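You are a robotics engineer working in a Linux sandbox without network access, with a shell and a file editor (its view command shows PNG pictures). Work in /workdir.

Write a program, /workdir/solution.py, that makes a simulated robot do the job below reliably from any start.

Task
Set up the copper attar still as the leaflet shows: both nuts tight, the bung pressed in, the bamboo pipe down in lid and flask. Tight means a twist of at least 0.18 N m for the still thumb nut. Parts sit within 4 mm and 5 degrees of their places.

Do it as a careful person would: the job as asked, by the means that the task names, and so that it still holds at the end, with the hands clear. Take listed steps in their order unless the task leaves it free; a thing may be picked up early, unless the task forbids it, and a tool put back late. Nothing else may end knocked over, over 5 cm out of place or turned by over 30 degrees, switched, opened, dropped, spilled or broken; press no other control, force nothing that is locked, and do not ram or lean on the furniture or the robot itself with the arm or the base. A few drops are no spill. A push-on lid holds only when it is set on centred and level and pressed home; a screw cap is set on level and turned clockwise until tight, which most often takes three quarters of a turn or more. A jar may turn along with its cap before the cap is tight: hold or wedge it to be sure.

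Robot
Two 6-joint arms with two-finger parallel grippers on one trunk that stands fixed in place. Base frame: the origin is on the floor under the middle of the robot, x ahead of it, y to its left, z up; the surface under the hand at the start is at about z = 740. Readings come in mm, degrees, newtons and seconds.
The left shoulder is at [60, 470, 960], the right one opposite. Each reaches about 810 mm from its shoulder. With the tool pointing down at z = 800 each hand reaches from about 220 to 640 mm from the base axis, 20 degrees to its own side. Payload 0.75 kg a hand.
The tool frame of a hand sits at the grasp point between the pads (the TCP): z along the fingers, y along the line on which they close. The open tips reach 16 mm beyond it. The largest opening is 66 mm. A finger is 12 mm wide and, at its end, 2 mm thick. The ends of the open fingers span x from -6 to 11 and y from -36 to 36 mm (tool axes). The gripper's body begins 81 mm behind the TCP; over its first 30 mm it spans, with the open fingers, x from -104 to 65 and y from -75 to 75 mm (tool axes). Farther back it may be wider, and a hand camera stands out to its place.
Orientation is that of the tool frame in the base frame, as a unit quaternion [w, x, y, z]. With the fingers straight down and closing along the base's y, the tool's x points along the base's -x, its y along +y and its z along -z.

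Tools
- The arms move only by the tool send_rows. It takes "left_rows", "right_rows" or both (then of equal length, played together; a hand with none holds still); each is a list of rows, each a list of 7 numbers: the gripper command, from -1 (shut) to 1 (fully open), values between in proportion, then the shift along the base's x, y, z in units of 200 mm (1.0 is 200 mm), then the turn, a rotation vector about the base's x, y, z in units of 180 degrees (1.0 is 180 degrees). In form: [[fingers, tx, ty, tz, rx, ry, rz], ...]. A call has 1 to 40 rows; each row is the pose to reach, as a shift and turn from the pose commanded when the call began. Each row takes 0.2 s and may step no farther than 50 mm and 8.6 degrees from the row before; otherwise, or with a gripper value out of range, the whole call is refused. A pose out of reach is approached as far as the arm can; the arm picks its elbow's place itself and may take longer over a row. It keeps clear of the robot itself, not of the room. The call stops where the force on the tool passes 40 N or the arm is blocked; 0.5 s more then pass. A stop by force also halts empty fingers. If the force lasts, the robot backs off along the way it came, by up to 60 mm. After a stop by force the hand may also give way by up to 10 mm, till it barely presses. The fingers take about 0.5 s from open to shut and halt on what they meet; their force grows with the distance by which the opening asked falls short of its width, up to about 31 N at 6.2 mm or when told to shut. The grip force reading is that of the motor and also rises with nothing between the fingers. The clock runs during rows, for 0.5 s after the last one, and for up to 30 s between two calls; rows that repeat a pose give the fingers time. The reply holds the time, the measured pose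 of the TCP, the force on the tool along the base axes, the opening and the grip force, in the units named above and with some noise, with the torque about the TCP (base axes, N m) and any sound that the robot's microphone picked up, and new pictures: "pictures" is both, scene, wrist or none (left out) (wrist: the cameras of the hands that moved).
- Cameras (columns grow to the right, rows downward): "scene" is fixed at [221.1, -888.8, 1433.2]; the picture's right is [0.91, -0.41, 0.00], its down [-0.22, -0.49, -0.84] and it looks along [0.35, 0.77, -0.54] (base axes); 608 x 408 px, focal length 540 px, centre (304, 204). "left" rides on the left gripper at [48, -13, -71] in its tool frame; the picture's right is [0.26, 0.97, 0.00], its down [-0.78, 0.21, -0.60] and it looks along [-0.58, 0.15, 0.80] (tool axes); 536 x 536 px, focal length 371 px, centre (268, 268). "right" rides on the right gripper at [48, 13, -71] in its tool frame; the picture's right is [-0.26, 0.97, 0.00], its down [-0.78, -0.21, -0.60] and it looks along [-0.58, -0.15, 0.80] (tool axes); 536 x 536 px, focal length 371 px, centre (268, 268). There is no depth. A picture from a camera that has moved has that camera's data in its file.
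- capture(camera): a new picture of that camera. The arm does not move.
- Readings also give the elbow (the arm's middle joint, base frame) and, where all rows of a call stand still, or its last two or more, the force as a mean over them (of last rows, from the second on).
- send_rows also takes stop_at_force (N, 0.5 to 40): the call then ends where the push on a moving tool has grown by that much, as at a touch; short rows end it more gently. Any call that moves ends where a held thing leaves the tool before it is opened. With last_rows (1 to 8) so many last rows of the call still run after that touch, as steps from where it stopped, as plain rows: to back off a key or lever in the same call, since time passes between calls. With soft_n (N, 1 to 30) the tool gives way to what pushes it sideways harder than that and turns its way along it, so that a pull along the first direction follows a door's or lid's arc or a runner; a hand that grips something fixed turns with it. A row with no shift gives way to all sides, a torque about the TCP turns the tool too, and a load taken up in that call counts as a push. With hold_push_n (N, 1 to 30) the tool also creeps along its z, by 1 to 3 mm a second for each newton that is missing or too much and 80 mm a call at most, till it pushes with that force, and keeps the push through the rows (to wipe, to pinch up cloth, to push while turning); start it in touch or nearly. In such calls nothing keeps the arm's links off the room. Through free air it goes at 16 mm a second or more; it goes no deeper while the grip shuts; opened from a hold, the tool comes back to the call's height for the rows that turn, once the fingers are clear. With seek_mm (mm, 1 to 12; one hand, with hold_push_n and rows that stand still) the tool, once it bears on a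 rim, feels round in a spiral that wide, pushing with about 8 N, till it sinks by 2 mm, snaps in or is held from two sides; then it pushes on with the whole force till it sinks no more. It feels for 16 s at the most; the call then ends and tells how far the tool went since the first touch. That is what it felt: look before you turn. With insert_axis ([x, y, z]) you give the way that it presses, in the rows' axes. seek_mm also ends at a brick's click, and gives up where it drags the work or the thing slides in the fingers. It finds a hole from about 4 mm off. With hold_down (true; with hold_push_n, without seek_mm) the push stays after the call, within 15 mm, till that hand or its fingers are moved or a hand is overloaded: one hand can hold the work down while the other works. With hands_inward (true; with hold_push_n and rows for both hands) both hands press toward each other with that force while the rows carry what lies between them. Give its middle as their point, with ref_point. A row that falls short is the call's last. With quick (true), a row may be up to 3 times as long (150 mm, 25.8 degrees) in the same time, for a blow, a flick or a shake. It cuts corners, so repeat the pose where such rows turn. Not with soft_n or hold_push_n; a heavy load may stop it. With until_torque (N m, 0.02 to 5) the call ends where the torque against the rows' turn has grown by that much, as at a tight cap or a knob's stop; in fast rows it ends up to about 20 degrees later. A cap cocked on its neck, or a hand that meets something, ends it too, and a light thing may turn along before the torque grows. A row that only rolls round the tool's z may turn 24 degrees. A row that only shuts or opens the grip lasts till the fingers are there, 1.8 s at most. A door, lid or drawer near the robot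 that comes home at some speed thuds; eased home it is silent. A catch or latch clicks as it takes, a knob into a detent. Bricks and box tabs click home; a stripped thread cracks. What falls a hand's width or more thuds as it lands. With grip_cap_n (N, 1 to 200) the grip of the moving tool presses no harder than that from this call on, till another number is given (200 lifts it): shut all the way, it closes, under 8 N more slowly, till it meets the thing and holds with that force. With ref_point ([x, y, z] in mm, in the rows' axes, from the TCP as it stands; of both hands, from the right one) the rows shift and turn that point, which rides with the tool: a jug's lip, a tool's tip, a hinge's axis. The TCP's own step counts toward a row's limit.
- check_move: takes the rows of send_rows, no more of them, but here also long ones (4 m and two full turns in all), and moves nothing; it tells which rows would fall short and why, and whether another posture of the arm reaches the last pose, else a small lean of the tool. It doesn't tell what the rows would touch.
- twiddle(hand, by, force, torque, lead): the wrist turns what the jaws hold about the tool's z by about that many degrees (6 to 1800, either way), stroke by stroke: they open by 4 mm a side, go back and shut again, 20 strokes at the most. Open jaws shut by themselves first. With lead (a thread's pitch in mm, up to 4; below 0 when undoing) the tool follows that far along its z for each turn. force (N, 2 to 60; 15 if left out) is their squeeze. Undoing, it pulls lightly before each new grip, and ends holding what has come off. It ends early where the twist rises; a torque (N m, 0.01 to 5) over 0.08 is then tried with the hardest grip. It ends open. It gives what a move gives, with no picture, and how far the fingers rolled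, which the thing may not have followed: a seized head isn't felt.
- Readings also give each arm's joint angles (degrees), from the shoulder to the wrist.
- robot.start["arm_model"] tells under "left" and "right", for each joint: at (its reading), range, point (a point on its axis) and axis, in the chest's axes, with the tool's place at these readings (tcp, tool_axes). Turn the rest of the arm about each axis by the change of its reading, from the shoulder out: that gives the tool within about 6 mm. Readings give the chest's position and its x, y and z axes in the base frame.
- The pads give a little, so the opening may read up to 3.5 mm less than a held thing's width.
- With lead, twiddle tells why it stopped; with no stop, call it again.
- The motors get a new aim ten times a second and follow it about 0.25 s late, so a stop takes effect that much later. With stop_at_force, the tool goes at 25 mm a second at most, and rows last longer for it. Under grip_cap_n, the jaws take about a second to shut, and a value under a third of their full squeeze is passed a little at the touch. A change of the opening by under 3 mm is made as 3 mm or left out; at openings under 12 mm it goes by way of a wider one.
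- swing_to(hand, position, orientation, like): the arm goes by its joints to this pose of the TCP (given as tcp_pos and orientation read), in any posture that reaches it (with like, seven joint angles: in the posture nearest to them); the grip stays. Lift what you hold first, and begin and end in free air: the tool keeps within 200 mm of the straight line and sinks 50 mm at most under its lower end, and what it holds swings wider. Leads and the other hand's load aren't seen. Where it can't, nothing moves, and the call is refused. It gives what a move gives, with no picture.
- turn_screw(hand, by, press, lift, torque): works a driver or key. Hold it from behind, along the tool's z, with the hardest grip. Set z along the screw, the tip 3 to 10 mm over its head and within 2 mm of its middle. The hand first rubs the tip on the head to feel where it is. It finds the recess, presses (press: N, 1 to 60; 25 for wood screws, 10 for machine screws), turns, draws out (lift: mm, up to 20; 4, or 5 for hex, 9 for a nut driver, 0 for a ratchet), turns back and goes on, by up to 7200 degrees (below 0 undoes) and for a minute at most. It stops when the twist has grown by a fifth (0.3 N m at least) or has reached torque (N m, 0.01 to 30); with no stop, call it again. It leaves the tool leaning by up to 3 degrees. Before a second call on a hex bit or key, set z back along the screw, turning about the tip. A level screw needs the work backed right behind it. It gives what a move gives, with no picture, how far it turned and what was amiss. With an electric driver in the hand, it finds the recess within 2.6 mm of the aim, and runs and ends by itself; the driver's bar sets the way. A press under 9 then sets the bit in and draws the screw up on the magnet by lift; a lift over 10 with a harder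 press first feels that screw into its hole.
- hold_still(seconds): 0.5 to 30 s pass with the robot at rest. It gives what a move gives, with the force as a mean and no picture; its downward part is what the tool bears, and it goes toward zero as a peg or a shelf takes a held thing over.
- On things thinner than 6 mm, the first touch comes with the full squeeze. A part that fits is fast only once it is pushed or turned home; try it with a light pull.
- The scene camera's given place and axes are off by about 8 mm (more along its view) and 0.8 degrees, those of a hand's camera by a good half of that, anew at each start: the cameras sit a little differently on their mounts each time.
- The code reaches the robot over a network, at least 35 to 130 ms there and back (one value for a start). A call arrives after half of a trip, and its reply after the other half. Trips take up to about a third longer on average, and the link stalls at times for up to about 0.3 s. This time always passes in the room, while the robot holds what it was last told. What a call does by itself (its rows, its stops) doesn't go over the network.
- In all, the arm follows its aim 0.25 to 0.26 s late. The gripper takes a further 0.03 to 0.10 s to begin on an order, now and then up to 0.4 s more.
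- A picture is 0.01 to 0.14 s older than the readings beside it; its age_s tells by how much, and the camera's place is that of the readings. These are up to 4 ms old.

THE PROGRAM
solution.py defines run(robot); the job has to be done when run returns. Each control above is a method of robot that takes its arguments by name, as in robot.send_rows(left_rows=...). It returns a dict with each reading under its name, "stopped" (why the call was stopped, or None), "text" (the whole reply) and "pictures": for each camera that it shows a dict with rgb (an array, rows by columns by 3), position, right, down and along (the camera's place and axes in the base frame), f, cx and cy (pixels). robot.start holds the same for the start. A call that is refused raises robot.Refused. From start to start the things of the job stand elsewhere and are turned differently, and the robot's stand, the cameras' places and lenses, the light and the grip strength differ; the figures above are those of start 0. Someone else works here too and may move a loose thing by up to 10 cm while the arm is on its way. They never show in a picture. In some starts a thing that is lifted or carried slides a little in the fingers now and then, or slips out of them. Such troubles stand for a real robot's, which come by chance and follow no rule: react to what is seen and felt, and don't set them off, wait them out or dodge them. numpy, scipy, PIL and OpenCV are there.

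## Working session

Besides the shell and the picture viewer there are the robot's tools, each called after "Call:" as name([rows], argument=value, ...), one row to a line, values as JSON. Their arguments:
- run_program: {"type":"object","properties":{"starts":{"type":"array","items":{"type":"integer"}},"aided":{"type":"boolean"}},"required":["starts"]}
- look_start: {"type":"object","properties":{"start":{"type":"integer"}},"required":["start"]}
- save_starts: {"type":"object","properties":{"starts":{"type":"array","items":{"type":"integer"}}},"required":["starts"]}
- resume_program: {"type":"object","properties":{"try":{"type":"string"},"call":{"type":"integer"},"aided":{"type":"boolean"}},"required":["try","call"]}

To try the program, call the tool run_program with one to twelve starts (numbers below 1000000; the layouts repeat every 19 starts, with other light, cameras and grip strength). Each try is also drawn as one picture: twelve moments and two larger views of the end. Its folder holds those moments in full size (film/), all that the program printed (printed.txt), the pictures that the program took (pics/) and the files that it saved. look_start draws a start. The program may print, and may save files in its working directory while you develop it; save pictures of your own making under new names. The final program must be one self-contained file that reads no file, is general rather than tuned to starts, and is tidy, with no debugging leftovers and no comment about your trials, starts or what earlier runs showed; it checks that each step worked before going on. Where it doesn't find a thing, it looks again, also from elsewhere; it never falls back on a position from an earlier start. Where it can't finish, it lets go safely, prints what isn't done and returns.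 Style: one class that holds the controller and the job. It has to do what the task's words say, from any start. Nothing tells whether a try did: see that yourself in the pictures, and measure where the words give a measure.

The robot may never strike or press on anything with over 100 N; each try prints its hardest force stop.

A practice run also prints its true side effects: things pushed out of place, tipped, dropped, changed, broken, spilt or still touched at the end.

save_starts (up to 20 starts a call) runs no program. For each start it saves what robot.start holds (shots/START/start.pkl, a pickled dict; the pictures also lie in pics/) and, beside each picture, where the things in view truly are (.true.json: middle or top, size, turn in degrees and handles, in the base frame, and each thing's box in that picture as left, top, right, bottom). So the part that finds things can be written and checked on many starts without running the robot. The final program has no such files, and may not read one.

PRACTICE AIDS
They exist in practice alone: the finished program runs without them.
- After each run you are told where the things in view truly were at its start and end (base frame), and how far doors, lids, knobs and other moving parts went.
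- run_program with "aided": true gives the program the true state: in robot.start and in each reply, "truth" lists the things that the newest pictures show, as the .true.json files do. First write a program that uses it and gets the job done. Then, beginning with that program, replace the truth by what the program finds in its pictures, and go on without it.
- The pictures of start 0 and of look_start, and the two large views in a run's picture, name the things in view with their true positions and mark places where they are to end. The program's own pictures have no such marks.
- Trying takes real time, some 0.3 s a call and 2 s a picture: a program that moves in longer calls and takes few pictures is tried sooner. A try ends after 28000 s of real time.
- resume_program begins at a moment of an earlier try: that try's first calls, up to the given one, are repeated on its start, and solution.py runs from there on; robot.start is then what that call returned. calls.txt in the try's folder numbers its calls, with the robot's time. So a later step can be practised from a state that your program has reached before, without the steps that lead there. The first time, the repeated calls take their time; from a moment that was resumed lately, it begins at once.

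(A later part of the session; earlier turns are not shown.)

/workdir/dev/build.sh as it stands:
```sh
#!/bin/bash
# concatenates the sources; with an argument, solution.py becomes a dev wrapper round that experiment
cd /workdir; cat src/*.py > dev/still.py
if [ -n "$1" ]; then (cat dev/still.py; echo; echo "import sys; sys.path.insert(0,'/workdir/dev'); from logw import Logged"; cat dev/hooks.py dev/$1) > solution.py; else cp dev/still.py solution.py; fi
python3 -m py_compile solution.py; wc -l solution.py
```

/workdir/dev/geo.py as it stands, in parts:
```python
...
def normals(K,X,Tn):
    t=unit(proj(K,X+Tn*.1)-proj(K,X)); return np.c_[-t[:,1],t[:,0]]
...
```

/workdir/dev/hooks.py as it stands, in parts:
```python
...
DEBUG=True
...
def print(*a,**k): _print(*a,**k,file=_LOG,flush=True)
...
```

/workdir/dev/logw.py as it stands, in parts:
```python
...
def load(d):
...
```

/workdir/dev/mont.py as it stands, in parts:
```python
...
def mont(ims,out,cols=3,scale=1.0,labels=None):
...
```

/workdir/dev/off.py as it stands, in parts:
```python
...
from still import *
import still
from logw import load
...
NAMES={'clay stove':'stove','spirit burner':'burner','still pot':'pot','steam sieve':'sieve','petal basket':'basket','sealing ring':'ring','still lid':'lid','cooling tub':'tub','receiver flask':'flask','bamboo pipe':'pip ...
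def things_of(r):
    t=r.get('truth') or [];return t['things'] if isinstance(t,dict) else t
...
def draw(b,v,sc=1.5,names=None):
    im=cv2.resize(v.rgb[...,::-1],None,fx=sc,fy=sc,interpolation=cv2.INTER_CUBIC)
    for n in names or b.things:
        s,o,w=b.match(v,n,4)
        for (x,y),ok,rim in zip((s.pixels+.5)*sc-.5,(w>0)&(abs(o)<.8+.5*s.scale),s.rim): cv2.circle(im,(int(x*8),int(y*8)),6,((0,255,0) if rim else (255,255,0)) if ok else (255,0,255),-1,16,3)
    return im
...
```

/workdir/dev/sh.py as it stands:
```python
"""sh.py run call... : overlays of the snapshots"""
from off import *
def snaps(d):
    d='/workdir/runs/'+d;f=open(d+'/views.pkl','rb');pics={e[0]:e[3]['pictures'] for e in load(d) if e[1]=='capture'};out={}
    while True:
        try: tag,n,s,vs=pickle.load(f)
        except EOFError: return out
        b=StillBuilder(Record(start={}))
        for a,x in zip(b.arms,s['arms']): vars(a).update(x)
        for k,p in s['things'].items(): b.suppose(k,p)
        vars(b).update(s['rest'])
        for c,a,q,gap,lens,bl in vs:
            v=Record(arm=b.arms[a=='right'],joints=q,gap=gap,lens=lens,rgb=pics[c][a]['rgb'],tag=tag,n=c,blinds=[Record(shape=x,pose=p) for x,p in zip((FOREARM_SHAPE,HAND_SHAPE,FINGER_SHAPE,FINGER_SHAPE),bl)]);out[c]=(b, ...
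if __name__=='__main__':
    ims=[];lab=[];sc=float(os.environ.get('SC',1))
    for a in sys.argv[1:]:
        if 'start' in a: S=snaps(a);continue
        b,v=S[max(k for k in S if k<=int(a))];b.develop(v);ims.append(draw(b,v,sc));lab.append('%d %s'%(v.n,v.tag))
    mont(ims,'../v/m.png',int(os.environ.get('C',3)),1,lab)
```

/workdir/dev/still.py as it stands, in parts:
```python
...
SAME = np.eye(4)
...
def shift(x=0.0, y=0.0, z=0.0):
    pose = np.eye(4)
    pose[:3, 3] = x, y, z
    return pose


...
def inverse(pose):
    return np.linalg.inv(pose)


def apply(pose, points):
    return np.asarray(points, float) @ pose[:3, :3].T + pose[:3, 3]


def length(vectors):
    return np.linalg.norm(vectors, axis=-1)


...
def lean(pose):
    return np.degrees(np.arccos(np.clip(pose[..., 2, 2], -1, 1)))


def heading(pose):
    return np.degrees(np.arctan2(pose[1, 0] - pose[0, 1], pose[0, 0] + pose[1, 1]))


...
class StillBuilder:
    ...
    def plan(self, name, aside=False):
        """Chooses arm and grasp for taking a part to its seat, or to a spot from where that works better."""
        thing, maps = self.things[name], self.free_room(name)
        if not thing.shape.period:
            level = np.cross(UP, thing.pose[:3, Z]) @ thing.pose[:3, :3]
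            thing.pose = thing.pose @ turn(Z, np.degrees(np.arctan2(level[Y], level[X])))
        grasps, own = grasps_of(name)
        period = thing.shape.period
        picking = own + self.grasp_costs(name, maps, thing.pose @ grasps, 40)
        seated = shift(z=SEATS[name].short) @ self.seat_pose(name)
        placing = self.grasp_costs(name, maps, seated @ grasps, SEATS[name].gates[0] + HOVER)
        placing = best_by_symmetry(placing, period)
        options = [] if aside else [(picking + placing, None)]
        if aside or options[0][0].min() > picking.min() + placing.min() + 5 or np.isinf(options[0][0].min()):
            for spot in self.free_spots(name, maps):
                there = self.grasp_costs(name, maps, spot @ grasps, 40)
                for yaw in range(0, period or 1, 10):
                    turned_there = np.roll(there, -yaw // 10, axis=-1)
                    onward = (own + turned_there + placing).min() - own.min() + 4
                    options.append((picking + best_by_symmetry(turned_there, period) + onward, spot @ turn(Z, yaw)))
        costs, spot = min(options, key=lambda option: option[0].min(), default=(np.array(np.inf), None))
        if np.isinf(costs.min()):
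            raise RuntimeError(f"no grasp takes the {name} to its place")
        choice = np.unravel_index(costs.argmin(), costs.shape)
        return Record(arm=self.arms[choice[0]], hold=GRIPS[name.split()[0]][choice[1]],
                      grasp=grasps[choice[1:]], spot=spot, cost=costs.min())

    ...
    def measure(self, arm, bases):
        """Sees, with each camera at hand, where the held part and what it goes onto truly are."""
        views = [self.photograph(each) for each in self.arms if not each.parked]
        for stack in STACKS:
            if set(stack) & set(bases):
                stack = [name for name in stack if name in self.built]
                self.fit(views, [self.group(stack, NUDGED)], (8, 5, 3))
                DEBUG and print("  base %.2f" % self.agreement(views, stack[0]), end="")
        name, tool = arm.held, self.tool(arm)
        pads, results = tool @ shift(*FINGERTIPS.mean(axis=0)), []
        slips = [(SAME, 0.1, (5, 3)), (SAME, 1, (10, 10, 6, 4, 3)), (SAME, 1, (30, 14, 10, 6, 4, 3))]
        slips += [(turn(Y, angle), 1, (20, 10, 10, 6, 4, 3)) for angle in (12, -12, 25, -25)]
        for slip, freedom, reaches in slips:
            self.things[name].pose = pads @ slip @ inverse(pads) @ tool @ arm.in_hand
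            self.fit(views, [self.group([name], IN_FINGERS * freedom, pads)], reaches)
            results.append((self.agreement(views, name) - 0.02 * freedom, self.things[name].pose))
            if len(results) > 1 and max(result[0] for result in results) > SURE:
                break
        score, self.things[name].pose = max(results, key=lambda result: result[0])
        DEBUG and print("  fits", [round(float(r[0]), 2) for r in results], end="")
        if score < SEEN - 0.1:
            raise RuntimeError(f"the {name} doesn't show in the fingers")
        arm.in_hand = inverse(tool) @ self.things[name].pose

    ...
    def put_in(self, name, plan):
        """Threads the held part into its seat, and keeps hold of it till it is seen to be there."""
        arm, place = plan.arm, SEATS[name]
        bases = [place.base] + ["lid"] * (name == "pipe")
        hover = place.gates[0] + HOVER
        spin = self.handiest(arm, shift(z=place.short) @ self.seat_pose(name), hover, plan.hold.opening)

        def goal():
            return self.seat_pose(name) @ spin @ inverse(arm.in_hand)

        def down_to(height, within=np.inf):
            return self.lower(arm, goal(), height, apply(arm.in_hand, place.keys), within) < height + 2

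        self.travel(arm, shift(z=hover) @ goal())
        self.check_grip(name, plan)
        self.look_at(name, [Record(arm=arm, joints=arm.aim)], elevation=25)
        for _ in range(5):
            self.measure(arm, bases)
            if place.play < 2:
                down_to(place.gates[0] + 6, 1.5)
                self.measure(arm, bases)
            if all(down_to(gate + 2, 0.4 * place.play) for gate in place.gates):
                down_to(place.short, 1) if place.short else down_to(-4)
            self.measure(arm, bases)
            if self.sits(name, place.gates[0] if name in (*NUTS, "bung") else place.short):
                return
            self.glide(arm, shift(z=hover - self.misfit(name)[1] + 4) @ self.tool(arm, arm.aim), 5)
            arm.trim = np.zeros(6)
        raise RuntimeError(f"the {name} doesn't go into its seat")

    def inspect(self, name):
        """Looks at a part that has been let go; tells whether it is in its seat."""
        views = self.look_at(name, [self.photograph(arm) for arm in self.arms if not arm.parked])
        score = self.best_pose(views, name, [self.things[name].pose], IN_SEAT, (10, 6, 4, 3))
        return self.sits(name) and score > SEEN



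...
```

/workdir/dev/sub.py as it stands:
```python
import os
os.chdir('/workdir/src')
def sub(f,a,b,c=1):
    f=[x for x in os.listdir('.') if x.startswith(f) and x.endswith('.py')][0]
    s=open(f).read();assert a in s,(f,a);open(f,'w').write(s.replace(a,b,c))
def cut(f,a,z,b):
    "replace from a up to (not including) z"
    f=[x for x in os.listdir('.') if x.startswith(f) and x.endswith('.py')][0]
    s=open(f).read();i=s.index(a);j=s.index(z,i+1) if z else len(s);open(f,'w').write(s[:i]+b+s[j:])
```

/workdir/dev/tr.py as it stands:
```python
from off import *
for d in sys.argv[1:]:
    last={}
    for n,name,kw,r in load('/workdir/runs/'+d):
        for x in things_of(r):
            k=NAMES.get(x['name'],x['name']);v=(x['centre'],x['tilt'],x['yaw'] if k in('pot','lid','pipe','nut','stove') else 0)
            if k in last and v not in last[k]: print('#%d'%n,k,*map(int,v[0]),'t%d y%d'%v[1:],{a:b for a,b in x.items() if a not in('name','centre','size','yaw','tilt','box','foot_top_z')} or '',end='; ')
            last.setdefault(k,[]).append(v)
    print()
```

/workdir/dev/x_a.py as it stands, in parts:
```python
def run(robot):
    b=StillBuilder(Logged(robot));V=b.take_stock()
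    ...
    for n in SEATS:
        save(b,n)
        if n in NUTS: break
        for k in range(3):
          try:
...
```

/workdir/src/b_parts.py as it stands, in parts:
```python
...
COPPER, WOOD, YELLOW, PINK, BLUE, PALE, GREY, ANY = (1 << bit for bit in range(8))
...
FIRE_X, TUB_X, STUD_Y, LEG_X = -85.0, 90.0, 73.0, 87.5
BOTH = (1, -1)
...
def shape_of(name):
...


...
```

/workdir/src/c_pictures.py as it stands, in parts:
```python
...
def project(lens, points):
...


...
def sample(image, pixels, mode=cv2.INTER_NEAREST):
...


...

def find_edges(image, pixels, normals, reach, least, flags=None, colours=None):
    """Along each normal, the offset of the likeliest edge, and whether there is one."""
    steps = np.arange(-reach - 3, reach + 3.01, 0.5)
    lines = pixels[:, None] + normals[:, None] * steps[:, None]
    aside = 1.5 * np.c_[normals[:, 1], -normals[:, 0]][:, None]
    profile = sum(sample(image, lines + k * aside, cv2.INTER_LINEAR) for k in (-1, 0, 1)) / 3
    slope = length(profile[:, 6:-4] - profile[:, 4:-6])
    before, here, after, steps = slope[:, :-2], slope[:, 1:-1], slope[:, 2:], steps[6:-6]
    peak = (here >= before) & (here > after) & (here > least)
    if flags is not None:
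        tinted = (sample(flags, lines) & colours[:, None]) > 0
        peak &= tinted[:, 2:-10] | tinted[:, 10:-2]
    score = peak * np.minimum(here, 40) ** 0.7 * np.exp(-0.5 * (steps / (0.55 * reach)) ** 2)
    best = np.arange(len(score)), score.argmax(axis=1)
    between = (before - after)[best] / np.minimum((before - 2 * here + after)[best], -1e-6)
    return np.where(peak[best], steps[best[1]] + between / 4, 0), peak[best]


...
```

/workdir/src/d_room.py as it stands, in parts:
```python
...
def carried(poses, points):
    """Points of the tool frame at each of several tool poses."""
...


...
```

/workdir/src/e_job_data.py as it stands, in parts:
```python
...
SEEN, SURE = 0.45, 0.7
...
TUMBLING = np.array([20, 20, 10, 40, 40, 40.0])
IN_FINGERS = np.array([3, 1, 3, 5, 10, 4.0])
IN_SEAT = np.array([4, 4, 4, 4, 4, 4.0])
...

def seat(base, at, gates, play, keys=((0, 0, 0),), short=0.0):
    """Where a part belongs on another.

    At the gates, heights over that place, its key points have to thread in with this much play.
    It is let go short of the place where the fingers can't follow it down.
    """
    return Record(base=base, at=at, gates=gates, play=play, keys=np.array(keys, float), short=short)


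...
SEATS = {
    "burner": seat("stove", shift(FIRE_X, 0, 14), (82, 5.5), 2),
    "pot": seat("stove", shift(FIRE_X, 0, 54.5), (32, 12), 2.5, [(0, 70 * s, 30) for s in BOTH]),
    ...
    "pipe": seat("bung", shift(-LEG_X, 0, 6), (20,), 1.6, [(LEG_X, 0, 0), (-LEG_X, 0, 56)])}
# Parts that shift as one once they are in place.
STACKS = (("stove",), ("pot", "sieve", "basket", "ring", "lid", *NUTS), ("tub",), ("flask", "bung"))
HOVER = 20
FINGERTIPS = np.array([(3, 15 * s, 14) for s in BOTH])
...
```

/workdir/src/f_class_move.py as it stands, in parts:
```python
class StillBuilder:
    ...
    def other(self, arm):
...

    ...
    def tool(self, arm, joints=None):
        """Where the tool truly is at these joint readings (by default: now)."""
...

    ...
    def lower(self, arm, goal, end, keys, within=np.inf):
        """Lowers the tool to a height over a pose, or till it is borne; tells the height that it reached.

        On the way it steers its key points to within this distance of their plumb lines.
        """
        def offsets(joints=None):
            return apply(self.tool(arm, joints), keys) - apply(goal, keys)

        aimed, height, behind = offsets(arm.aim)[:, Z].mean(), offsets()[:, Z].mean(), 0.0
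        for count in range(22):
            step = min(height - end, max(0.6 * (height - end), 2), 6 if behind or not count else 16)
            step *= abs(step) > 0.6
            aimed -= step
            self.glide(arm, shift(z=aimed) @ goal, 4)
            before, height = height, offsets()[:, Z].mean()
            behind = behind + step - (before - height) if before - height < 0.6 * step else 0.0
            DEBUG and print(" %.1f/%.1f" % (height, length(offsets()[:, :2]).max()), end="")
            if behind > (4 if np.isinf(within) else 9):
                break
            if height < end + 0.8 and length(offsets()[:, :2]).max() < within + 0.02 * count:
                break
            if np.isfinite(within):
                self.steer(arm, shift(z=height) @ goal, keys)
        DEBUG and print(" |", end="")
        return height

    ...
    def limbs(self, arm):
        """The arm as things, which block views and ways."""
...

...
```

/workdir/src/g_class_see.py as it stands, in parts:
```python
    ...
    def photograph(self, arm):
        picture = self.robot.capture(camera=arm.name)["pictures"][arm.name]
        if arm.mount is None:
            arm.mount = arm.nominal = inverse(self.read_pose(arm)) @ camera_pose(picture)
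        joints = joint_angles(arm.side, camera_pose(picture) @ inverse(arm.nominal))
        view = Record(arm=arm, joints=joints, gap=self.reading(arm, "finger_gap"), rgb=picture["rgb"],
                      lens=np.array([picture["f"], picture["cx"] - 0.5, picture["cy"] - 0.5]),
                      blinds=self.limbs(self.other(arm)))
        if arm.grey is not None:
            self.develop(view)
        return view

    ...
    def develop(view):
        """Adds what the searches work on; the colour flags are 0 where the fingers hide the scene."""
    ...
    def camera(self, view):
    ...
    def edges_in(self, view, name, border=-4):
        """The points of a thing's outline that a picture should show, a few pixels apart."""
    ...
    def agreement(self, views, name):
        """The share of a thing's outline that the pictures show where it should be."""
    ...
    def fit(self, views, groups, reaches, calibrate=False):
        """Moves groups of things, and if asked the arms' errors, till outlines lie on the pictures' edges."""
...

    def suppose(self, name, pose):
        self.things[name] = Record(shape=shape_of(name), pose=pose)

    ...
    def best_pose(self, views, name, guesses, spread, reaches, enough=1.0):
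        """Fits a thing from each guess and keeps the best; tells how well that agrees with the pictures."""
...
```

```bash
cd /workdir/dev; cat ../runs/016_start{0,11}/dev.txt | tr -d "'"
```

```text
{stove: 0.87, leaflet: 0.91, pot: 0.8, lid: 0.91, tub: 0.9, flask: 0.87, basket: 0.81, ring: 0.86, rack: 0.79, pipe: 0.79, sieve: 0.91, holder: 0.9, burner: 0.88, bung: 0.94, nut 1: 0.76, nut 2: 0.81} [((388.2,-147.3,739.8), 0), ((366.9,-89.4,739.5), 0)]

== saved burner call 62 t=114 cpu 54
 plan burner left cost 7.3 tilt 10 w 17 at (312,442,740) lean 0 
  confirm#65 0.84 33.1/0.6 17.3/1.0 9.5/0.7 7.6/0.7 5.9/0.6 |  confirm#71 0.80 1.9/0.7 -0.4/0.3 |  gap 16.1
  base 0.87  fits [0.68, 0.64, 0.65, 0.62, 0.63, 0.4, 0.41]  hold#84 (0.5,-0.0,-0.5,-0.0,-0.1,-0.1)
 101.1/1.9 88.9/1.1 84.4/2.2 85.6/2.1 83.2/1.6 81.2/1.1 89.3/2.6 87.4/1.4 82.0/0.5 | 78.5/1.0 71.9/0.3 55.5/0.2 40.4/0.7 22.8/2.4 17.8/1.6 8.5/2.1 5.7/0.6 | 1.0/1.7 1.0/1.2 0.8/0.8 |  base 0.77  fits [0.26, 0.6, 0.59, 0.59, 0.59, 0.29, 0.47]  hold#106 (-0.5,0.1,1.2,-1.6,-4.0,-0.3)
  misfit 3.2 z-1.1 t4.5
  base 0.86  fits [0.35, 0.66, 0.68, 0.59, 0.63, 0.47, 0.36]  hold#110 (1.3,-0.2,-1.1,-0.7,-3.0,-0.1)
 96.2/1.1 87.8/1.1 86.5/0.4 82.3/1.0 83.7/0.5 | 81.5/1.9 71.9/0.5 58.8/0.5 41.9/0.7 27.8/1.2 14.8/0.5 11.5/0.7 7.8/0.2 | 2.6/0.2 2.0/1.4 1.9/2.1 |  base 0.79  fits [0.28, 0.58, 0.54, 0.57, 0.53, 0.26, 0.42]  hold#128 (0.3,0.2,-0.1,-2.3,-9.5,-0.2)
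  misfit 2.3 z0.6 t6.1
  base 0.86  fits [0.52, 0.71]  hold#132 (1.1,-0.3,-0.3,-0.1,-4.0,0.2)
 92.8/2.6 84.2/2.3 83.7/2.3 85.5/1.3 86.0/0.8 83.2/1.8 82.9/1.8 87.5/1.7 83.9/1.5 80.6/2.4 86.2/0.8 85.1/1.7 80.5/1.5 89.9/1.1 84.2/1.1 80.2/4.0 90.8/3.3 82.5/0.4 | 78.6/0.9 63.8/0.5 46.5/0.6 31.4/1.3 15.3/0.7 9.8/0.5 7.8/0.6 | 4.1/1.1 0.8/1.4 0.7/1.4 0.6/1.7 |  base 0.77  fits [0.29, 0.58, 0.57, 0.57, 0.59, 0.29, 0.53]  hold#163 (0.6,0.2,-0.3,-1.8,-11.2,-0.0)
  misfit 2.8 z0.6 t6.8
  base 0.86  fits [0.49, 0.7]  hold#167 (1.0,-0.1,-0.2,0.1,-5.1,0.3)
 91.3/0.3 84.5/1.0 84.4/0.7 | 79.7/1.0 66.7/1.1 48.5/0.4 34.5/1.1 18.2/0.9 11.9/1.1 9.8/0.1 7.1/0.1 | 1.0/0.3 0.7/0.5 0.6/0.5 |  base 0.77  fits [0.3, 0.6, 0.61, 0.58, 0.59, 0.27, 0.35]  hold#183 (0.2,0.2,0.7,-1.4,-10.6,0.2)
  misfit 3.6 z-0.5 t5.7
  base 0.86  fits [0.52, 0.68, 0.68, 0.68, 0.65, 0.66, 0.16]  hold#187 (1.1,-0.1,-0.1,0.4,-5.3,0.5)
 96.8/1.2 89.6/0.5 86.7/0.6 84.7/0.8 | 78.9/0.4 61.3/0.6 47.2/0.5 30.0/0.9 17.1/0.2 11.1/0.3 8.2/0.6 | 3.6/0.5 0.5/0.4 0.4/0.8 0.5/1.2 |  base 0.78  fits [0.35, 0.61, 0.59, 0.61, 0.61, 0.28, 0.51]  hold#204 (0.4,0.2,-0.0,-1.8,-11.3,0.3)
  misfit 2.6 z0.2 t6.0
TROUBLE the burner doesnt go into its seat
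{stove: 0.87, leaflet: 0.88, pot: 0.81, lid: 0.84, tub: 0.89, flask: 0.85, basket: 0.82, ring: 0.87, rack: 0.79, pipe: 0.78, sieve: 0.93, holder: 0.82, burner: 0.76, bung: 0.9, nut 1: 0.87, nut 2: 0.73} [((218.2,-32.7,739.6), 0), ((220.0,-340.9,740.4), 0)]

== saved burner call 62 t=115 cpu 48
 plan burner left cost 5.1 tilt 10 w 17 at (271,478,740) lean 0 
  confirm#65 0.75 32.3/1.6 16.8/0.2 10.4/0.3 8.0/0.2 5.8/0.1 |  confirm#71 0.83 2.2/0.5 0.4/0.5 |  gap 16.4
  base 0.84  fits [0.63, 0.58, 0.62, 0.34, 0.61, 0.27, 0.41]  hold#82 (0.4,0.0,-0.1,0.4,-0.8,-0.1)
 97.2/2.1 90.4/0.6 86.2/0.5 82.9/1.1 82.9/1.5 82.7/1.8 85.2/0.9 85.7/2.5 85.4/1.4 83.8/0.2 | 77.4/0.5 61.5/0.2 45.9/0.3 29.7/0.5 16.0/0.9 10.3/0.3 8.5/0.1 7.7/0.1 | 1.3/0.4 1.2/1.0 1.0/1.3 |  base 0.78  fits [0.32, 0.6, 0.6, 0.7, 0.6, 0.32, 0.47]  hold#105 (-2.1,1.1,3.8,-0.5,-2.7,-0.7)
  misfit 2.2 z-3.4 t1.8
  base 0.82  fits [0.5, 0.64, 0.64, 0.63, 0.63, 0.27, 0.63]  hold#109 (0.4,0.5,0.5,0.9,-2.6,-0.4)
 97.2/0.6 90.6/0.2 84.8/1.7 83.5/1.4 82.5/1.3 82.5/2.3 86.6/2.2 84.4/1.3 83.8/1.6 84.1/0.6 | 81.0/0.9 75.0/0.2 58.3/0.3 41.7/0.7 26.6/0.3 15.4/0.7 9.6/0.9 6.7/1.2 6.4/1.7 6.3/1.8 8.0/0.2 | 6.1/3.0 |  base 0.81  fits [0.35, 0.75]  hold#133 (-1.9,1.0,4.2,0.0,-5.5,-0.5)
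  misfit 0.3 z1.7 t2.0
  misfit 3.8 z3.0 t5.7
  inspect#142 0.49 False

== saved pot call 142 t=263 cpu 55
 plan pot left cost 2.2 tilt 0 w 15 at (487,223,740) lean 0 
  confirm#145 0.67 33.9/1.8 18.3/0.4 10.7/0.4 7.7/0.5 5.8/0.2 |  confirm#151 0.69 2.1/0.2 0.0/0.3 |  gap 14.3
  base 0.82  fits [0.18, 0.2, 0.35, 0.22, 0.32, 0.21, 0.27]  hold#162 (0.9,-0.3,5.9,4.6,4.7,2.9)
 29.6/4.3 34.3/2.0 37.6/2.7 33.5/0.6 | 26.0/3.4 20.5/1.3 18.1/0.7 16.9/1.2 14.7/1.3 14.1/0.8 | 11.3/2.0 9.6/3.4 |  base 0.92  fits [0.23, 0.53, 0.41, 0.36, 0.26, 0.18, 0.24]  hold#176 (2.7,-4.3,14.9,-1.2,2.1,5.4)
  misfit 5.5 z6.3 t7.0
  base 0.58  fits [0.2, 0.25, 0.21, 0.25, 0.3, 0.19, 0.34]TROUBLE the pot doesnt show in the fingers
```

```bash
cd /workdir/dev && export OMP_NUM_THREADS=1 && SC=1.1 C=3 python3 sh.py 016_start0 83 84 105 016_start11 151 161 162; python3 tr.py 016_start11 | tr ';' '\n' | awk '{n=substr($1,2)+0} (n>=100&&n<=107)||(n>=127&&n<=165)' | tr '\n' ';'
```

```text
 #100 burner 435 28 779 t1 y0 ; #101 burner 435 27 772 t1 y0 ; #102 burner 435 27 772 t0 y0 ; #106 burner 435 28 864 t1 y0 ; #107 burner 434 28 874 t1 y0 ; #127 burner 435 28 778 t1 y0 ; #128 burner 434 28 778 t2 y0 ; #130 burner 435 28 780 t2 y0 ; #131 burner 437 25 778 t2 y0 ; #134 burner 436 27 775 t8 y0 ; #135 burner 435 28 774 t5 y0 ; #155 pot 479 220 800 t0 y-95 ; #156 pot 474 226 818 t4 y-99 ; #157 pot 430 29 886 t3 y-102 ; #163 pot 429 28 881 t4 y-99 ; #164 pot 431 27 886 t4 y-99 ; #165 pot 434 25 889 t4 y-99 ;
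```

View /workdir/v/m.png

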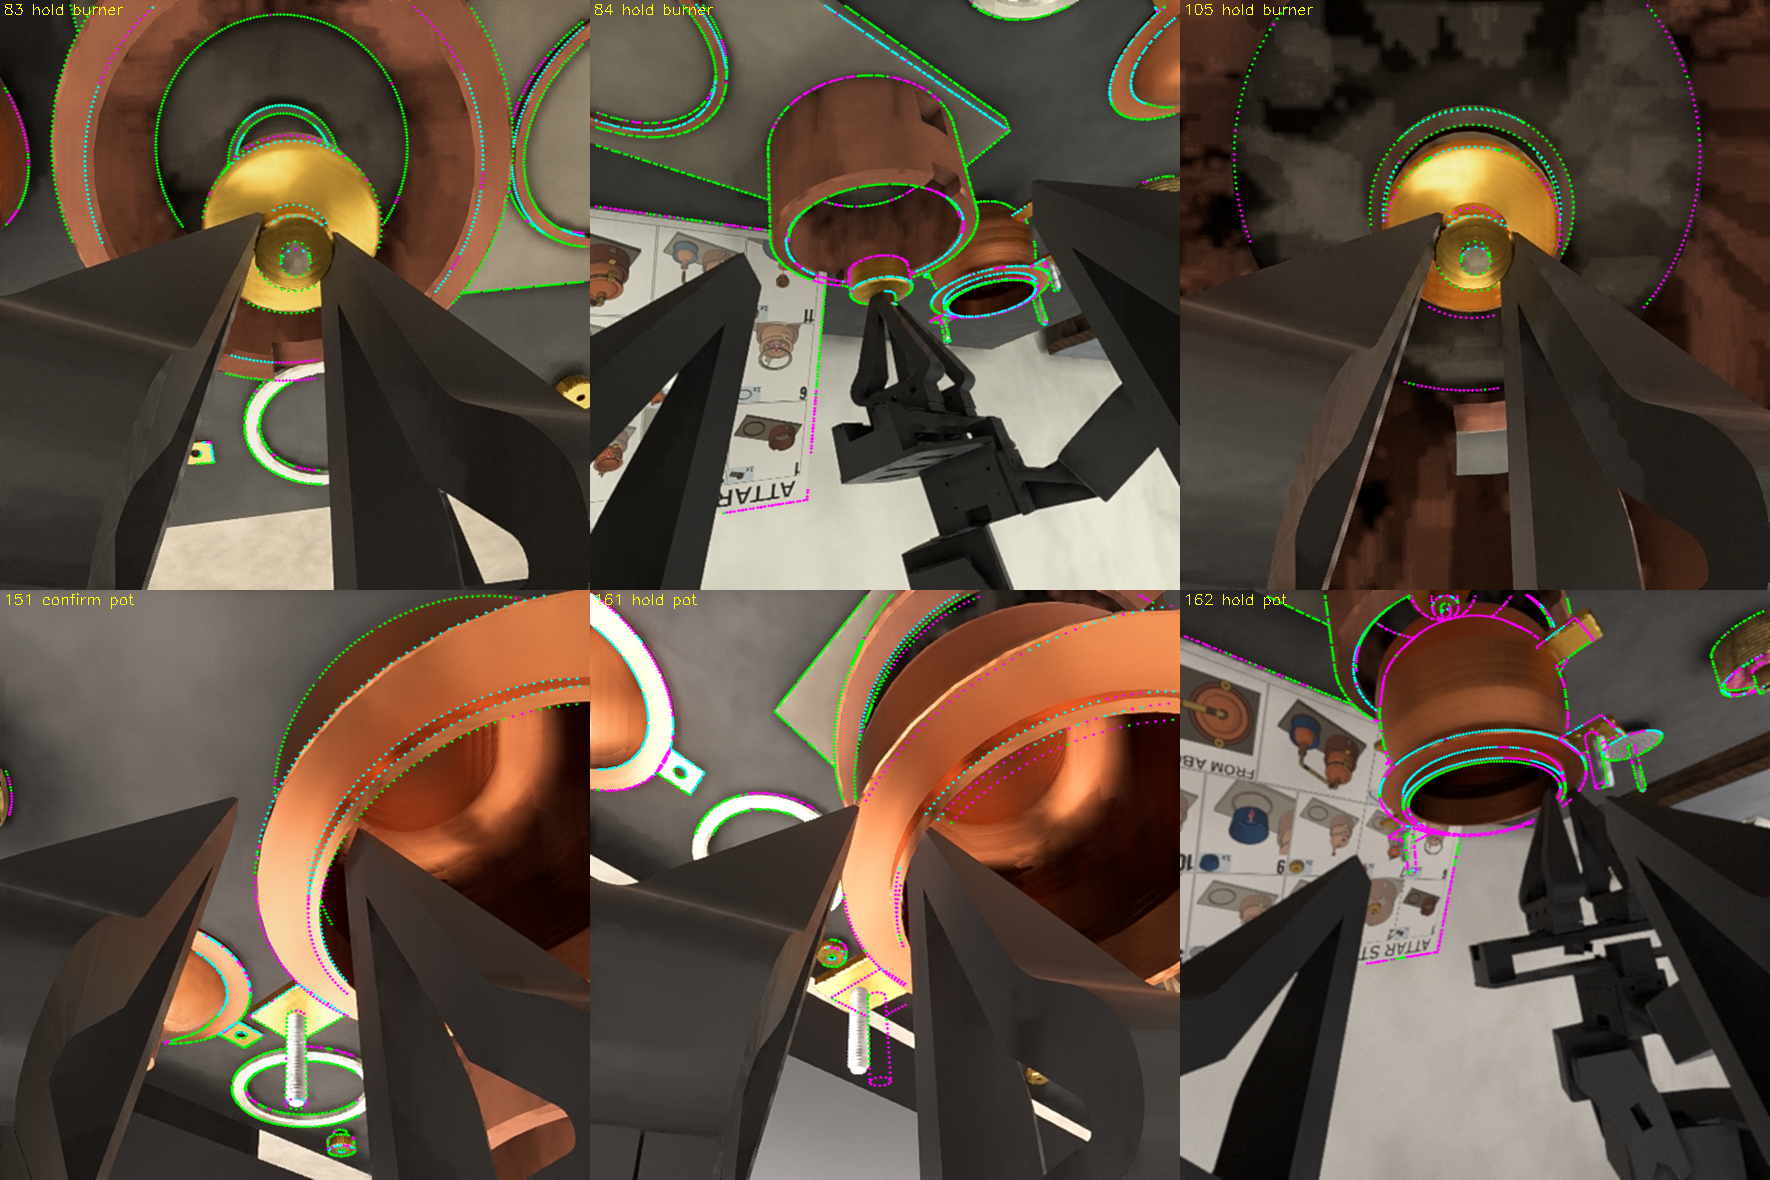

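```bash
cd /workdir/dev && export OMP_NUM_THREADS=1 && cat > j5.py <<'E'
from sh import *
np.set_printoptions(suppress=True,linewidth=200,precision=1)
S=snaps('016_start0');ih=S[84][0].arms[0].in_hand;ims=[]
for c in (71,83,105,109):
    b,v=S[c];b.develop(v)
    if c>71: b.things['burner'].pose=b.tool(v.arm,v.joints)@ih
    print(b.agreement([v],'burner'))
    ims.append(draw(b,v,4,['burner'])[350:1250,680:1460])
mont(ims,'../v/m.png',4,.6)
E
python3 j5.py
```

```text
0.8007495315427856
0.7660079051383399
0.2861660079051384
0.7636363636363637
```

View /workdir/v/m.png

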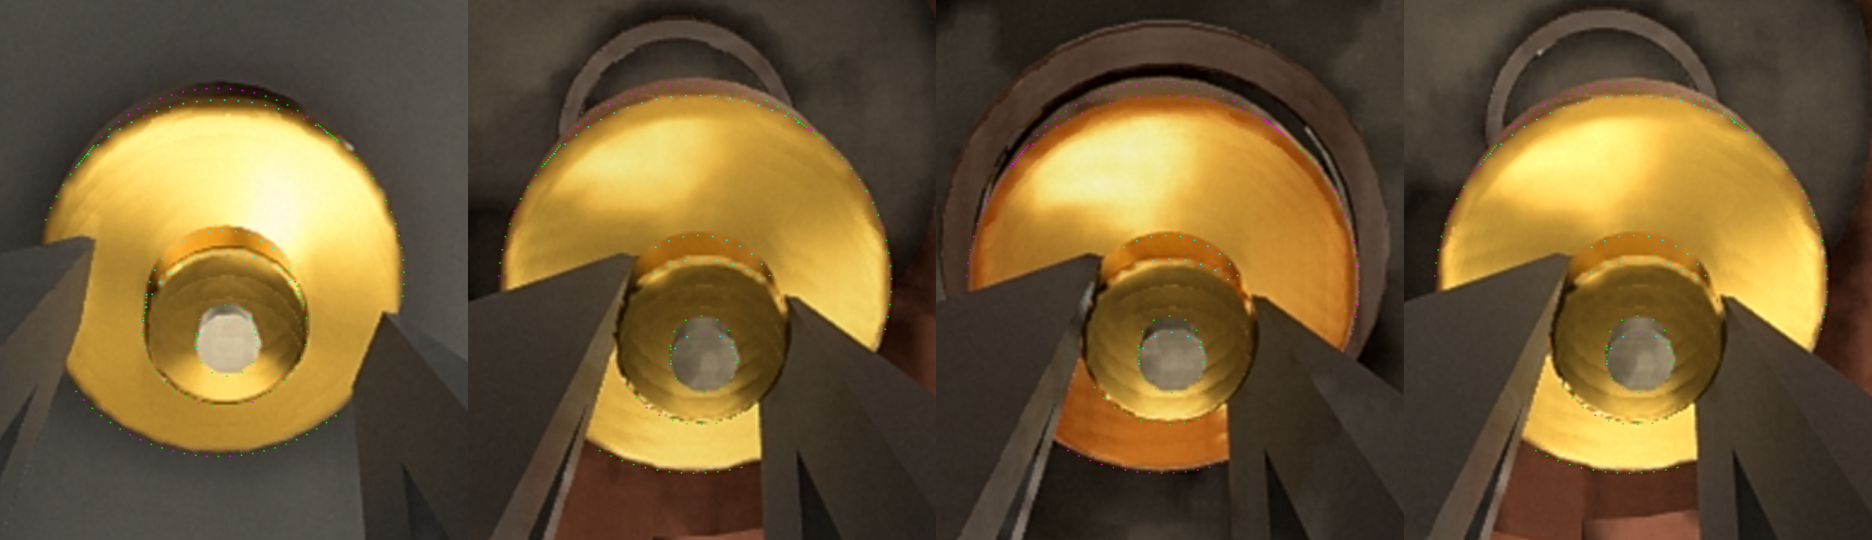

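```bash
cd /workdir/dev && export OMP_NUM_THREADS=1 && cat > e1.py <<'E'
from sub import *
sub('c_','def find_edges(','''def with_reflections(colours):
    """Brass takes on the colour of the copper and clay that it mirrors."""
    return np.where(colours & YELLOW, colours | WOOD | COPPER, colours)


def edge_distances(view, colours):
    """For eight directions, how far each pixel is from an edge that faces that way beside these colours."""
    dx, dy = (cv2.Sobel(view.image, cv2.CV_32F, *order) for order in ((1, 0), (0, 1)))
    edges = cv2.Canny(dx.astype(np.int16), dy.astype(np.int16), 14, 28, L2gradient=True) > 0
    edges &= cv2.dilate(view.flags & with_reflections(colours), np.ones((5, 5), np.uint8)) > 0
    doubled = np.arctan2(2 * (dx * dy).sum(axis=2), (dx * dx - dy * dy).sum(axis=2))
    return np.array([cv2.distanceTransform(np.uint8(~edges | (np.cos(doubled - k * np.pi / 4) < 0.75)), cv2.DIST_L2, 3)
                     for k in range(8)])


def find_edges(''')
sub('c_','(sample(flags, lines) & colours[:, None])','(sample(flags, lines) & with_reflections(colours)[:, None])')
sub('g_','    def suppose(','''    def strays(self, view, name, poses, limit):
        """For each of many poses, how far a thing's outline strays from the picture's edges."""
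        seen = self.edges_in(view, name)
        if seen.count < 8:
            return 0
        use = np.arange(0, seen.count, 1 + seen.count // 160)
        own = apply(inverse(self.things[name].pose), seen.points[use])
        pixels = project(view.lens, carried(inverse(self.camera(view)) @ poses, own))
        column, row = np.clip(pixels + 0.5, 0, len(view.rgb) - 1).astype(int).transpose(2, 0, 1)
        facing = np.round(np.arctan2(*seen.normals[use].T[::-1]) * 8 / np.pi).astype(int) % 8
        apart = np.zeros(row.shape)
        for colours in set(seen.colours[use]):
            if colours not in view.distances:
                view.distances[colours] = edge_distances(view, colours)
            those = seen.colours[use] == colours
            apart[:, those] = view.distances[colours][facing[those], row[:, those], column[:, those]]
        costs = np.where(sample(view.flags, pixels) > 0, np.minimum(apart / (1.5 + limit * seen.scale[use]), 1), 0.7)
        return costs @ np.where(seen.rim[use], 1, 0.5)

    def hunt(self, views, name, spread, frame):
        """Searches widely round a thing's pose, in ever narrower rounds of random trials."""
        chance, thing = np.random.default_rng(0), self.things[name]
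        start, kept = inverse(frame) @ thing.pose, np.zeros((30, 6))
        for width in 0.65 ** np.arange(8):
            trials = np.vstack([kept, np.repeat(kept, 80, axis=0) + chance.normal(size=(2400, 6)) * width])
            moves = np.tile(SAME, (len(trials), 1, 1))
            moves[:, :3, 3] = trials[:, :3] * spread[:3]
            moves[:, :3, :3] = Rotation.from_rotvec(trials[:, 3:] * spread[3:], degrees=True).as_matrix()
            poses = frame @ moves @ start
            costs = sum(self.strays(view, name, poses, 6 * width) for view in views) + length(trials)
            kept, thing.pose = trials[np.argsort(costs)[:30]], poses[costs.argmin()]

    def refit(self, views, name, spread, frame=None):
        """Fits a thing that has probably stayed put, but may have moved; tells how well it then shows."""
        thing, results = self.things[name], []
        start = thing.pose
        for freedom in (0.1, 1, 3):
            thing.pose = start
            group = self.group([name], spread * freedom, frame)
            if freedom >= 1:
                self.hunt(views, name, group.spread, group.frame)
            self.fit(views, [self.group([name], spread * 0.15, frame)], (4, 3, 3))
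            results.append((self.agreement(views, name) - 0.03 * min(freedom, 2), thing.pose))
            score, thing.pose = max(results, key=lambda result: result[0])
            if freedom >= 1 and score > SURE - 0.1:
                break
        DEBUG and print("  fits", [round(float(r[0]), 2) for r in results], end="")
        return score

    def suppose(''')
sub('g_','blinds=self.limbs(self.other(arm)))','blinds=self.limbs(self.other(arm)), distances={})')
cut('h_','        pads, results = tool @','        if score < SEEN - 0.1','        score = self.refit(views, name, IN_FINGERS, tool @ shift(*FINGERTIPS.mean(axis=0)))\n')
sub('h_','score = self.best_pose(views, name, [self.things[name].pose], IN_SEAT, (10, 6, 4, 3))','score = self.refit(views, name, IN_SEAT)')
sub('e_','IN_FINGERS = np.array([3, 1, 3, 5, 10, 4.0])','IN_FINGERS = np.array([2, 0.7, 2, 3, 6, 5.0])')
sub('f_','''            step = min(height - end, max(0.6 * (height - end), 2), 6 if behind or not count else 16)
            step *= abs(step) > 0.6
''','''            step = min(height - end, max(0.6 * (height - end), 1.5), 6 if behind or not count else 16)
            step *= step > 0.8
''')
E
python3 e1.py; ./build.sh x_a.py; sed -i 's/tag=tag,n=c,/tag=tag,n=c,distances={},/' sh.py; sed -i 's/^import still$/import still;still.DEBUG=True/' off.py; cat > j5.py <<'E'
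from sh import *
np.set_printoptions(suppress=True,linewidth=200,precision=1)
def tru(L,c,n): return [(x['centre'],x['tilt'],x['yaw']) for e in L if e[0]<=c for x in things_of(e[3]) if NAMES.get(x['name'])==n][-1]
for d,n,c0,cs in (('016_start0','burner',84,(106,110,128)),('016_start11','burner',82,(105,133)),('016_start11','pot',151,(162,176))):
    S=snaps(d);L=load('/workdir/runs/'+d);b,v=S[c0];ih=b.arms[0].in_hand
    if n=='pot': ih=inverse(shift(z=-5.8)@b.tool(v.arm,v.joints))@b.things[n].pose
    for c in cs:
        b,v=S[c];V=[S[c-1][1],v];[b.develop(v) for v in V];T=b.tool(V[0].arm,V[0].joints);b.things[n].pose=T@ih;t0=time.time()
        b.refit(V,n,IN_FINGERS,T@shift(3,0,14));P=b.things[n].pose;ih=inverse(T)@P
        print(c,apply(P,shape_of(n).middle),'%.1f %.1f'%(lean(P),heading(P)),tru(L,c,n),'%.1fs'%(time.time()-t0))
E
python3 j5.py
```

```text
1533 solution.py
  fits [0.96, 0.92]106 [551.4  97.  771.9] 0.6 157.6 ([552.0, 91.0, 772.0], 0, 136.0) 0.7s
  fits [0.95, 0.93]110 [552.1  95.2 879.1] 1.2 157.4 ([552.0, 89.0, 879.0], 1, 136.0) 1.0s
  fits [0.91, 0.92]128 [552.9  95.6 772.2] 1.9 160.1 ([553.0, 89.0, 772.0], 1, 136.0) 0.6s
  fits [0.93, 0.89]105 [440.3  28.5 771.7] 0.6 96.9 ([435.0, 27.0, 772.0], 0, -52.0) 0.7s
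  fits [0.91, 0.88]133 [441.8  26.9 777.3] 3.2 96.3 ([437.0, 25.0, 778.0], 2, -53.0) 0.7s
  fits [0.2, 0.72]162 [435.2  31.  885.9] 3.4 78.9 ([430.0, 29.0, 886.0], 3, -102.0) 1.0s
  fits [0.32, 0.45, 0.72]176 [440.   30.3 861.5] 8.7 81.9 ([435.0, 29.0, 862.0], 9, -99.0) 1.6s
```

```bash
cd /workdir/dev && export OMP_NUM_THREADS=1 && cat > e1.py <<'E'
from sub import *
sub('e_','shift(FIRE_X, 0, 14), (82, 5.5), 2)','shift(FIRE_X, 0, 15), (80, 4.5), 2)')
sub('h_','''            if all(down_to(gate + 2, 0.4 * place.play) for gate in place.gates):''','''            if all(down_to(gate + 2.5, 0.4 * play) for gate, play in place.gates):''')
sub('h_','''            if place.play < 2:
                down_to(place.gates[0] + 6, 1.5)''','''            if place.gates[0][1] < 2:
                down_to(place.top + 8, 1.5)''')
sub('h_','hover = place.gates[0] + HOVER','hover = place.top + HOVER')
sub('h_','place.gates[0] if name in','place.top if name in')
sub('h_','SEATS[name].gates[0] + HOVER','SEATS[name].top + HOVER')
cut('e_','def seat(base','# Parts that shift','''def seat(base, at, *gates, keys=((0, 0, 0),), short=0.0):
    """Where a part belongs on another.

    A gate is a height over that place at which its key points thread in, and their play there.
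    It is let go short of the place where the fingers can't follow it down.
    """
    return Record(base=base, at=at, gates=gates, top=gates[0][0], keys=np.array(keys, float), short=short)


# The leaflet's steps, in their order.
SEATS = {
    "burner": seat("stove", shift(FIRE_X, 0, 15), (70, 10), (4.5, 2)),
    "pot": seat("stove", shift(FIRE_X, 0, 54.5), (30, 6), (12, 2.5), keys=[(0, 70 * s, 30) for s in BOTH]),
    "sieve": seat("pot", shift(z=3), (98, 10), (79, 3), (2, 2)),
    "basket": seat("sieve", shift(z=20.3), (77, 3)),
    "ring": seat("pot", shift(z=93.2), (6.5, 1.4), short=4.2),
    "lid": seat("pot", shift(z=101.2), (20, 1), keys=[(0, STUD_Y * s, 0) for s in BOTH]),
    "nut 1": seat("pot", shift(0, STUD_Y, 104.2), (17, 1)),
    "nut 2": seat("pot", shift(0, -STUD_Y, 104.2), (17, 1)),
    "tub": seat("stove", shift(TUB_X, 0, 14), (7, 2)),
    "flask": seat("tub", shift(z=4), (50, 10), (6.5, 2)),
    "bung": seat("flask", shift(z=113.2), (12, 1)),
    "pipe": seat("bung", shift(-LEG_X, 0, 6), (20, 1.6), keys=[(LEG_X, 0, 0), (-LEG_X, 0, 56)])}
''')
E
python3 e1.py; ./build.sh x_a.py
```

```text
1533 solution.py
```

Call:
run_program(starts=[0,11], aided=true)

```text
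start 0: the program ran to its end; ended at 378 s after 204 calls; force stops 0; side effects: st sieve is still touched; picture: runs/017_start0/film.png
truly, at the start (base frame, mm): clay stove middle [548.0, 5.0, 787.0], turned -93.0 degrees; spirit burner middle [315.0, 437.0, 757.0], turned -21.0 degrees; still pot middle [592.0, 264.0, 800.0], turned -90.0 degrees; steam sieve middle [640.0, 437.0, 785.0], turned 104.0 degrees; petal basket middle [467.0, 431.0, 770.0], turned -102.0 degrees; sealing ring middle [360.0, 85.0, 744.0], turned -90.0 degrees; still lid middle [355.0, 260.0, 766.0], turned -5.0 degrees; cooling tub middle [542.0, -304.0, 772.0], turned -97.0 degrees; receiver flask middle [711.0, -442.0, 802.0], turned -157.0 degrees; bamboo pipe middle [424.0, -362.0, 811.0], turned -87.0 degrees; still thumb nut middle [387.0, -152.0, 748.0], turned 92.0 degrees; still thumb nut middle [366.0, -94.0, 748.0], turned 32.0 degrees; cork bung middle [392.0, -216.0, 752.0], turned -98.0 degrees; nut holder middle [342.0, -46.0, 750.0], turned -105.0 degrees; pipe holder middle [424.0, -362.0, 782.0], turned -87.0 degrees
truly, at the end (base frame, mm): clay stove middle [548.0, 5.0, 787.0], turned -93.0 degrees; still pot middle [553.0, 89.0, 855.0], turned -93.0 degrees; steam sieve middle [553.0, 88.0, 845.0], turned 42.0 degrees; petal basket middle [467.0, 431.0, 770.0], turned -102.0 degrees; sealing ring middle [360.0, 85.0, 744.0], turned -90.0 degrees; still lid middle [355.0, 260.0, 766.0], turned -5.0 degrees; cooling tub middle [542.0, -304.0, 772.0], turned -97.0 degrees; receiver flask middle [711.0, -442.0, 802.0], turned -157.0 degrees; bamboo pipe middle [424.0, -362.0, 811.0], turned -87.0 degrees; still thumb nut middle [387.0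, -152.0, 748.0], turned 92.0 degrees; still thumb nut middle [366.0, -94.0, 748.0], turned 32.0 degrees; cork bung middle [392.0, -216.0, 752.0], turned -98.0 degrees; nut holder middle [342.0, -46.0, 750.0], turned -105.0 degrees; leaflet middle [816.0, -60.0, 873.0], turned -81.0 degrees; pipe holder middle [424.0, -362.0, 782.0], turned -87.0 degrees

start 11: the program ran to its end; ended at 402 s after 219 calls; force stops 0; side effects: st sieve is still touched; picture: runs/017_start11/film.png
truly, at the start (base frame, mm): clay stove middle [430.0, -57.0, 787.0], turned -93.0 degrees; spirit burner middle [268.0, 477.0, 757.0], turned -149.0 degrees; still pot middle [482.0, 221.0, 800.0], turned -91.0 degrees; steam sieve middle [503.0, 438.0, 785.0], turned -147.0 degrees; petal basket middle [326.0, 376.0, 770.0], turned -4.0 degrees; sealing ring middle [253.0, 56.0, 744.0], turned 179.0 degrees; still lid middle [275.0, 218.0, 766.0], turned 0.0 degrees; cooling tub middle [551.0, -334.0, 772.0], turned -33.0 degrees; receiver flask middle [512.0, -523.0, 802.0], turned 85.0 degrees; bamboo pipe middle [391.0, -384.0, 811.0], turned -107.0 degrees; cork bung middle [251.0, -238.0, 752.0], turned -94.0 degrees; nut holder middle [260.0, -115.0, 750.0], turned -90.0 degrees; pipe holder middle [391.0, -384.0, 782.0], turned -107.0 degrees; leaflet middle [708.0, 34.0, 873.0], turned -98.0 degrees
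truly, at the end (base frame, mm): clay stove middle [430.0, -57.0, 787.0], turned -93.0 degrees; still pot middle [436.0, 27.0, 855.0], turned -94.0 degrees; steam sieve middle [437.0, 25.0, 844.0], turned -115.0 degrees; petal basket middle [326.0, 376.0, 770.0], turned -4.0 degrees; sealing ring middle [253.0, 56.0, 744.0], turned 179.0 degrees; still lid middle [275.0, 218.0, 766.0], turned 0.0 degrees; cooling tub middle [551.0, -334.0, 772.0], turned -33.0 degrees; receiver flask middle [512.0, -523.0, 802.0], turned 85.0 degrees; bamboo pipe middle [391.0, -384.0, 811.0], turned -107.0 degrees; cork bung middle [251.0, -238.0, 752.0], turned -94.0 degrees; nut holder middle [260.0, -115.0, 750.0], turned -90.0 degrees; leaflet middle [708.0, 34.0, 873.0], turned -98.0 degrees; pipe holder middle [391.0, -384.0, 782.0], turned -107.0 degrees
```

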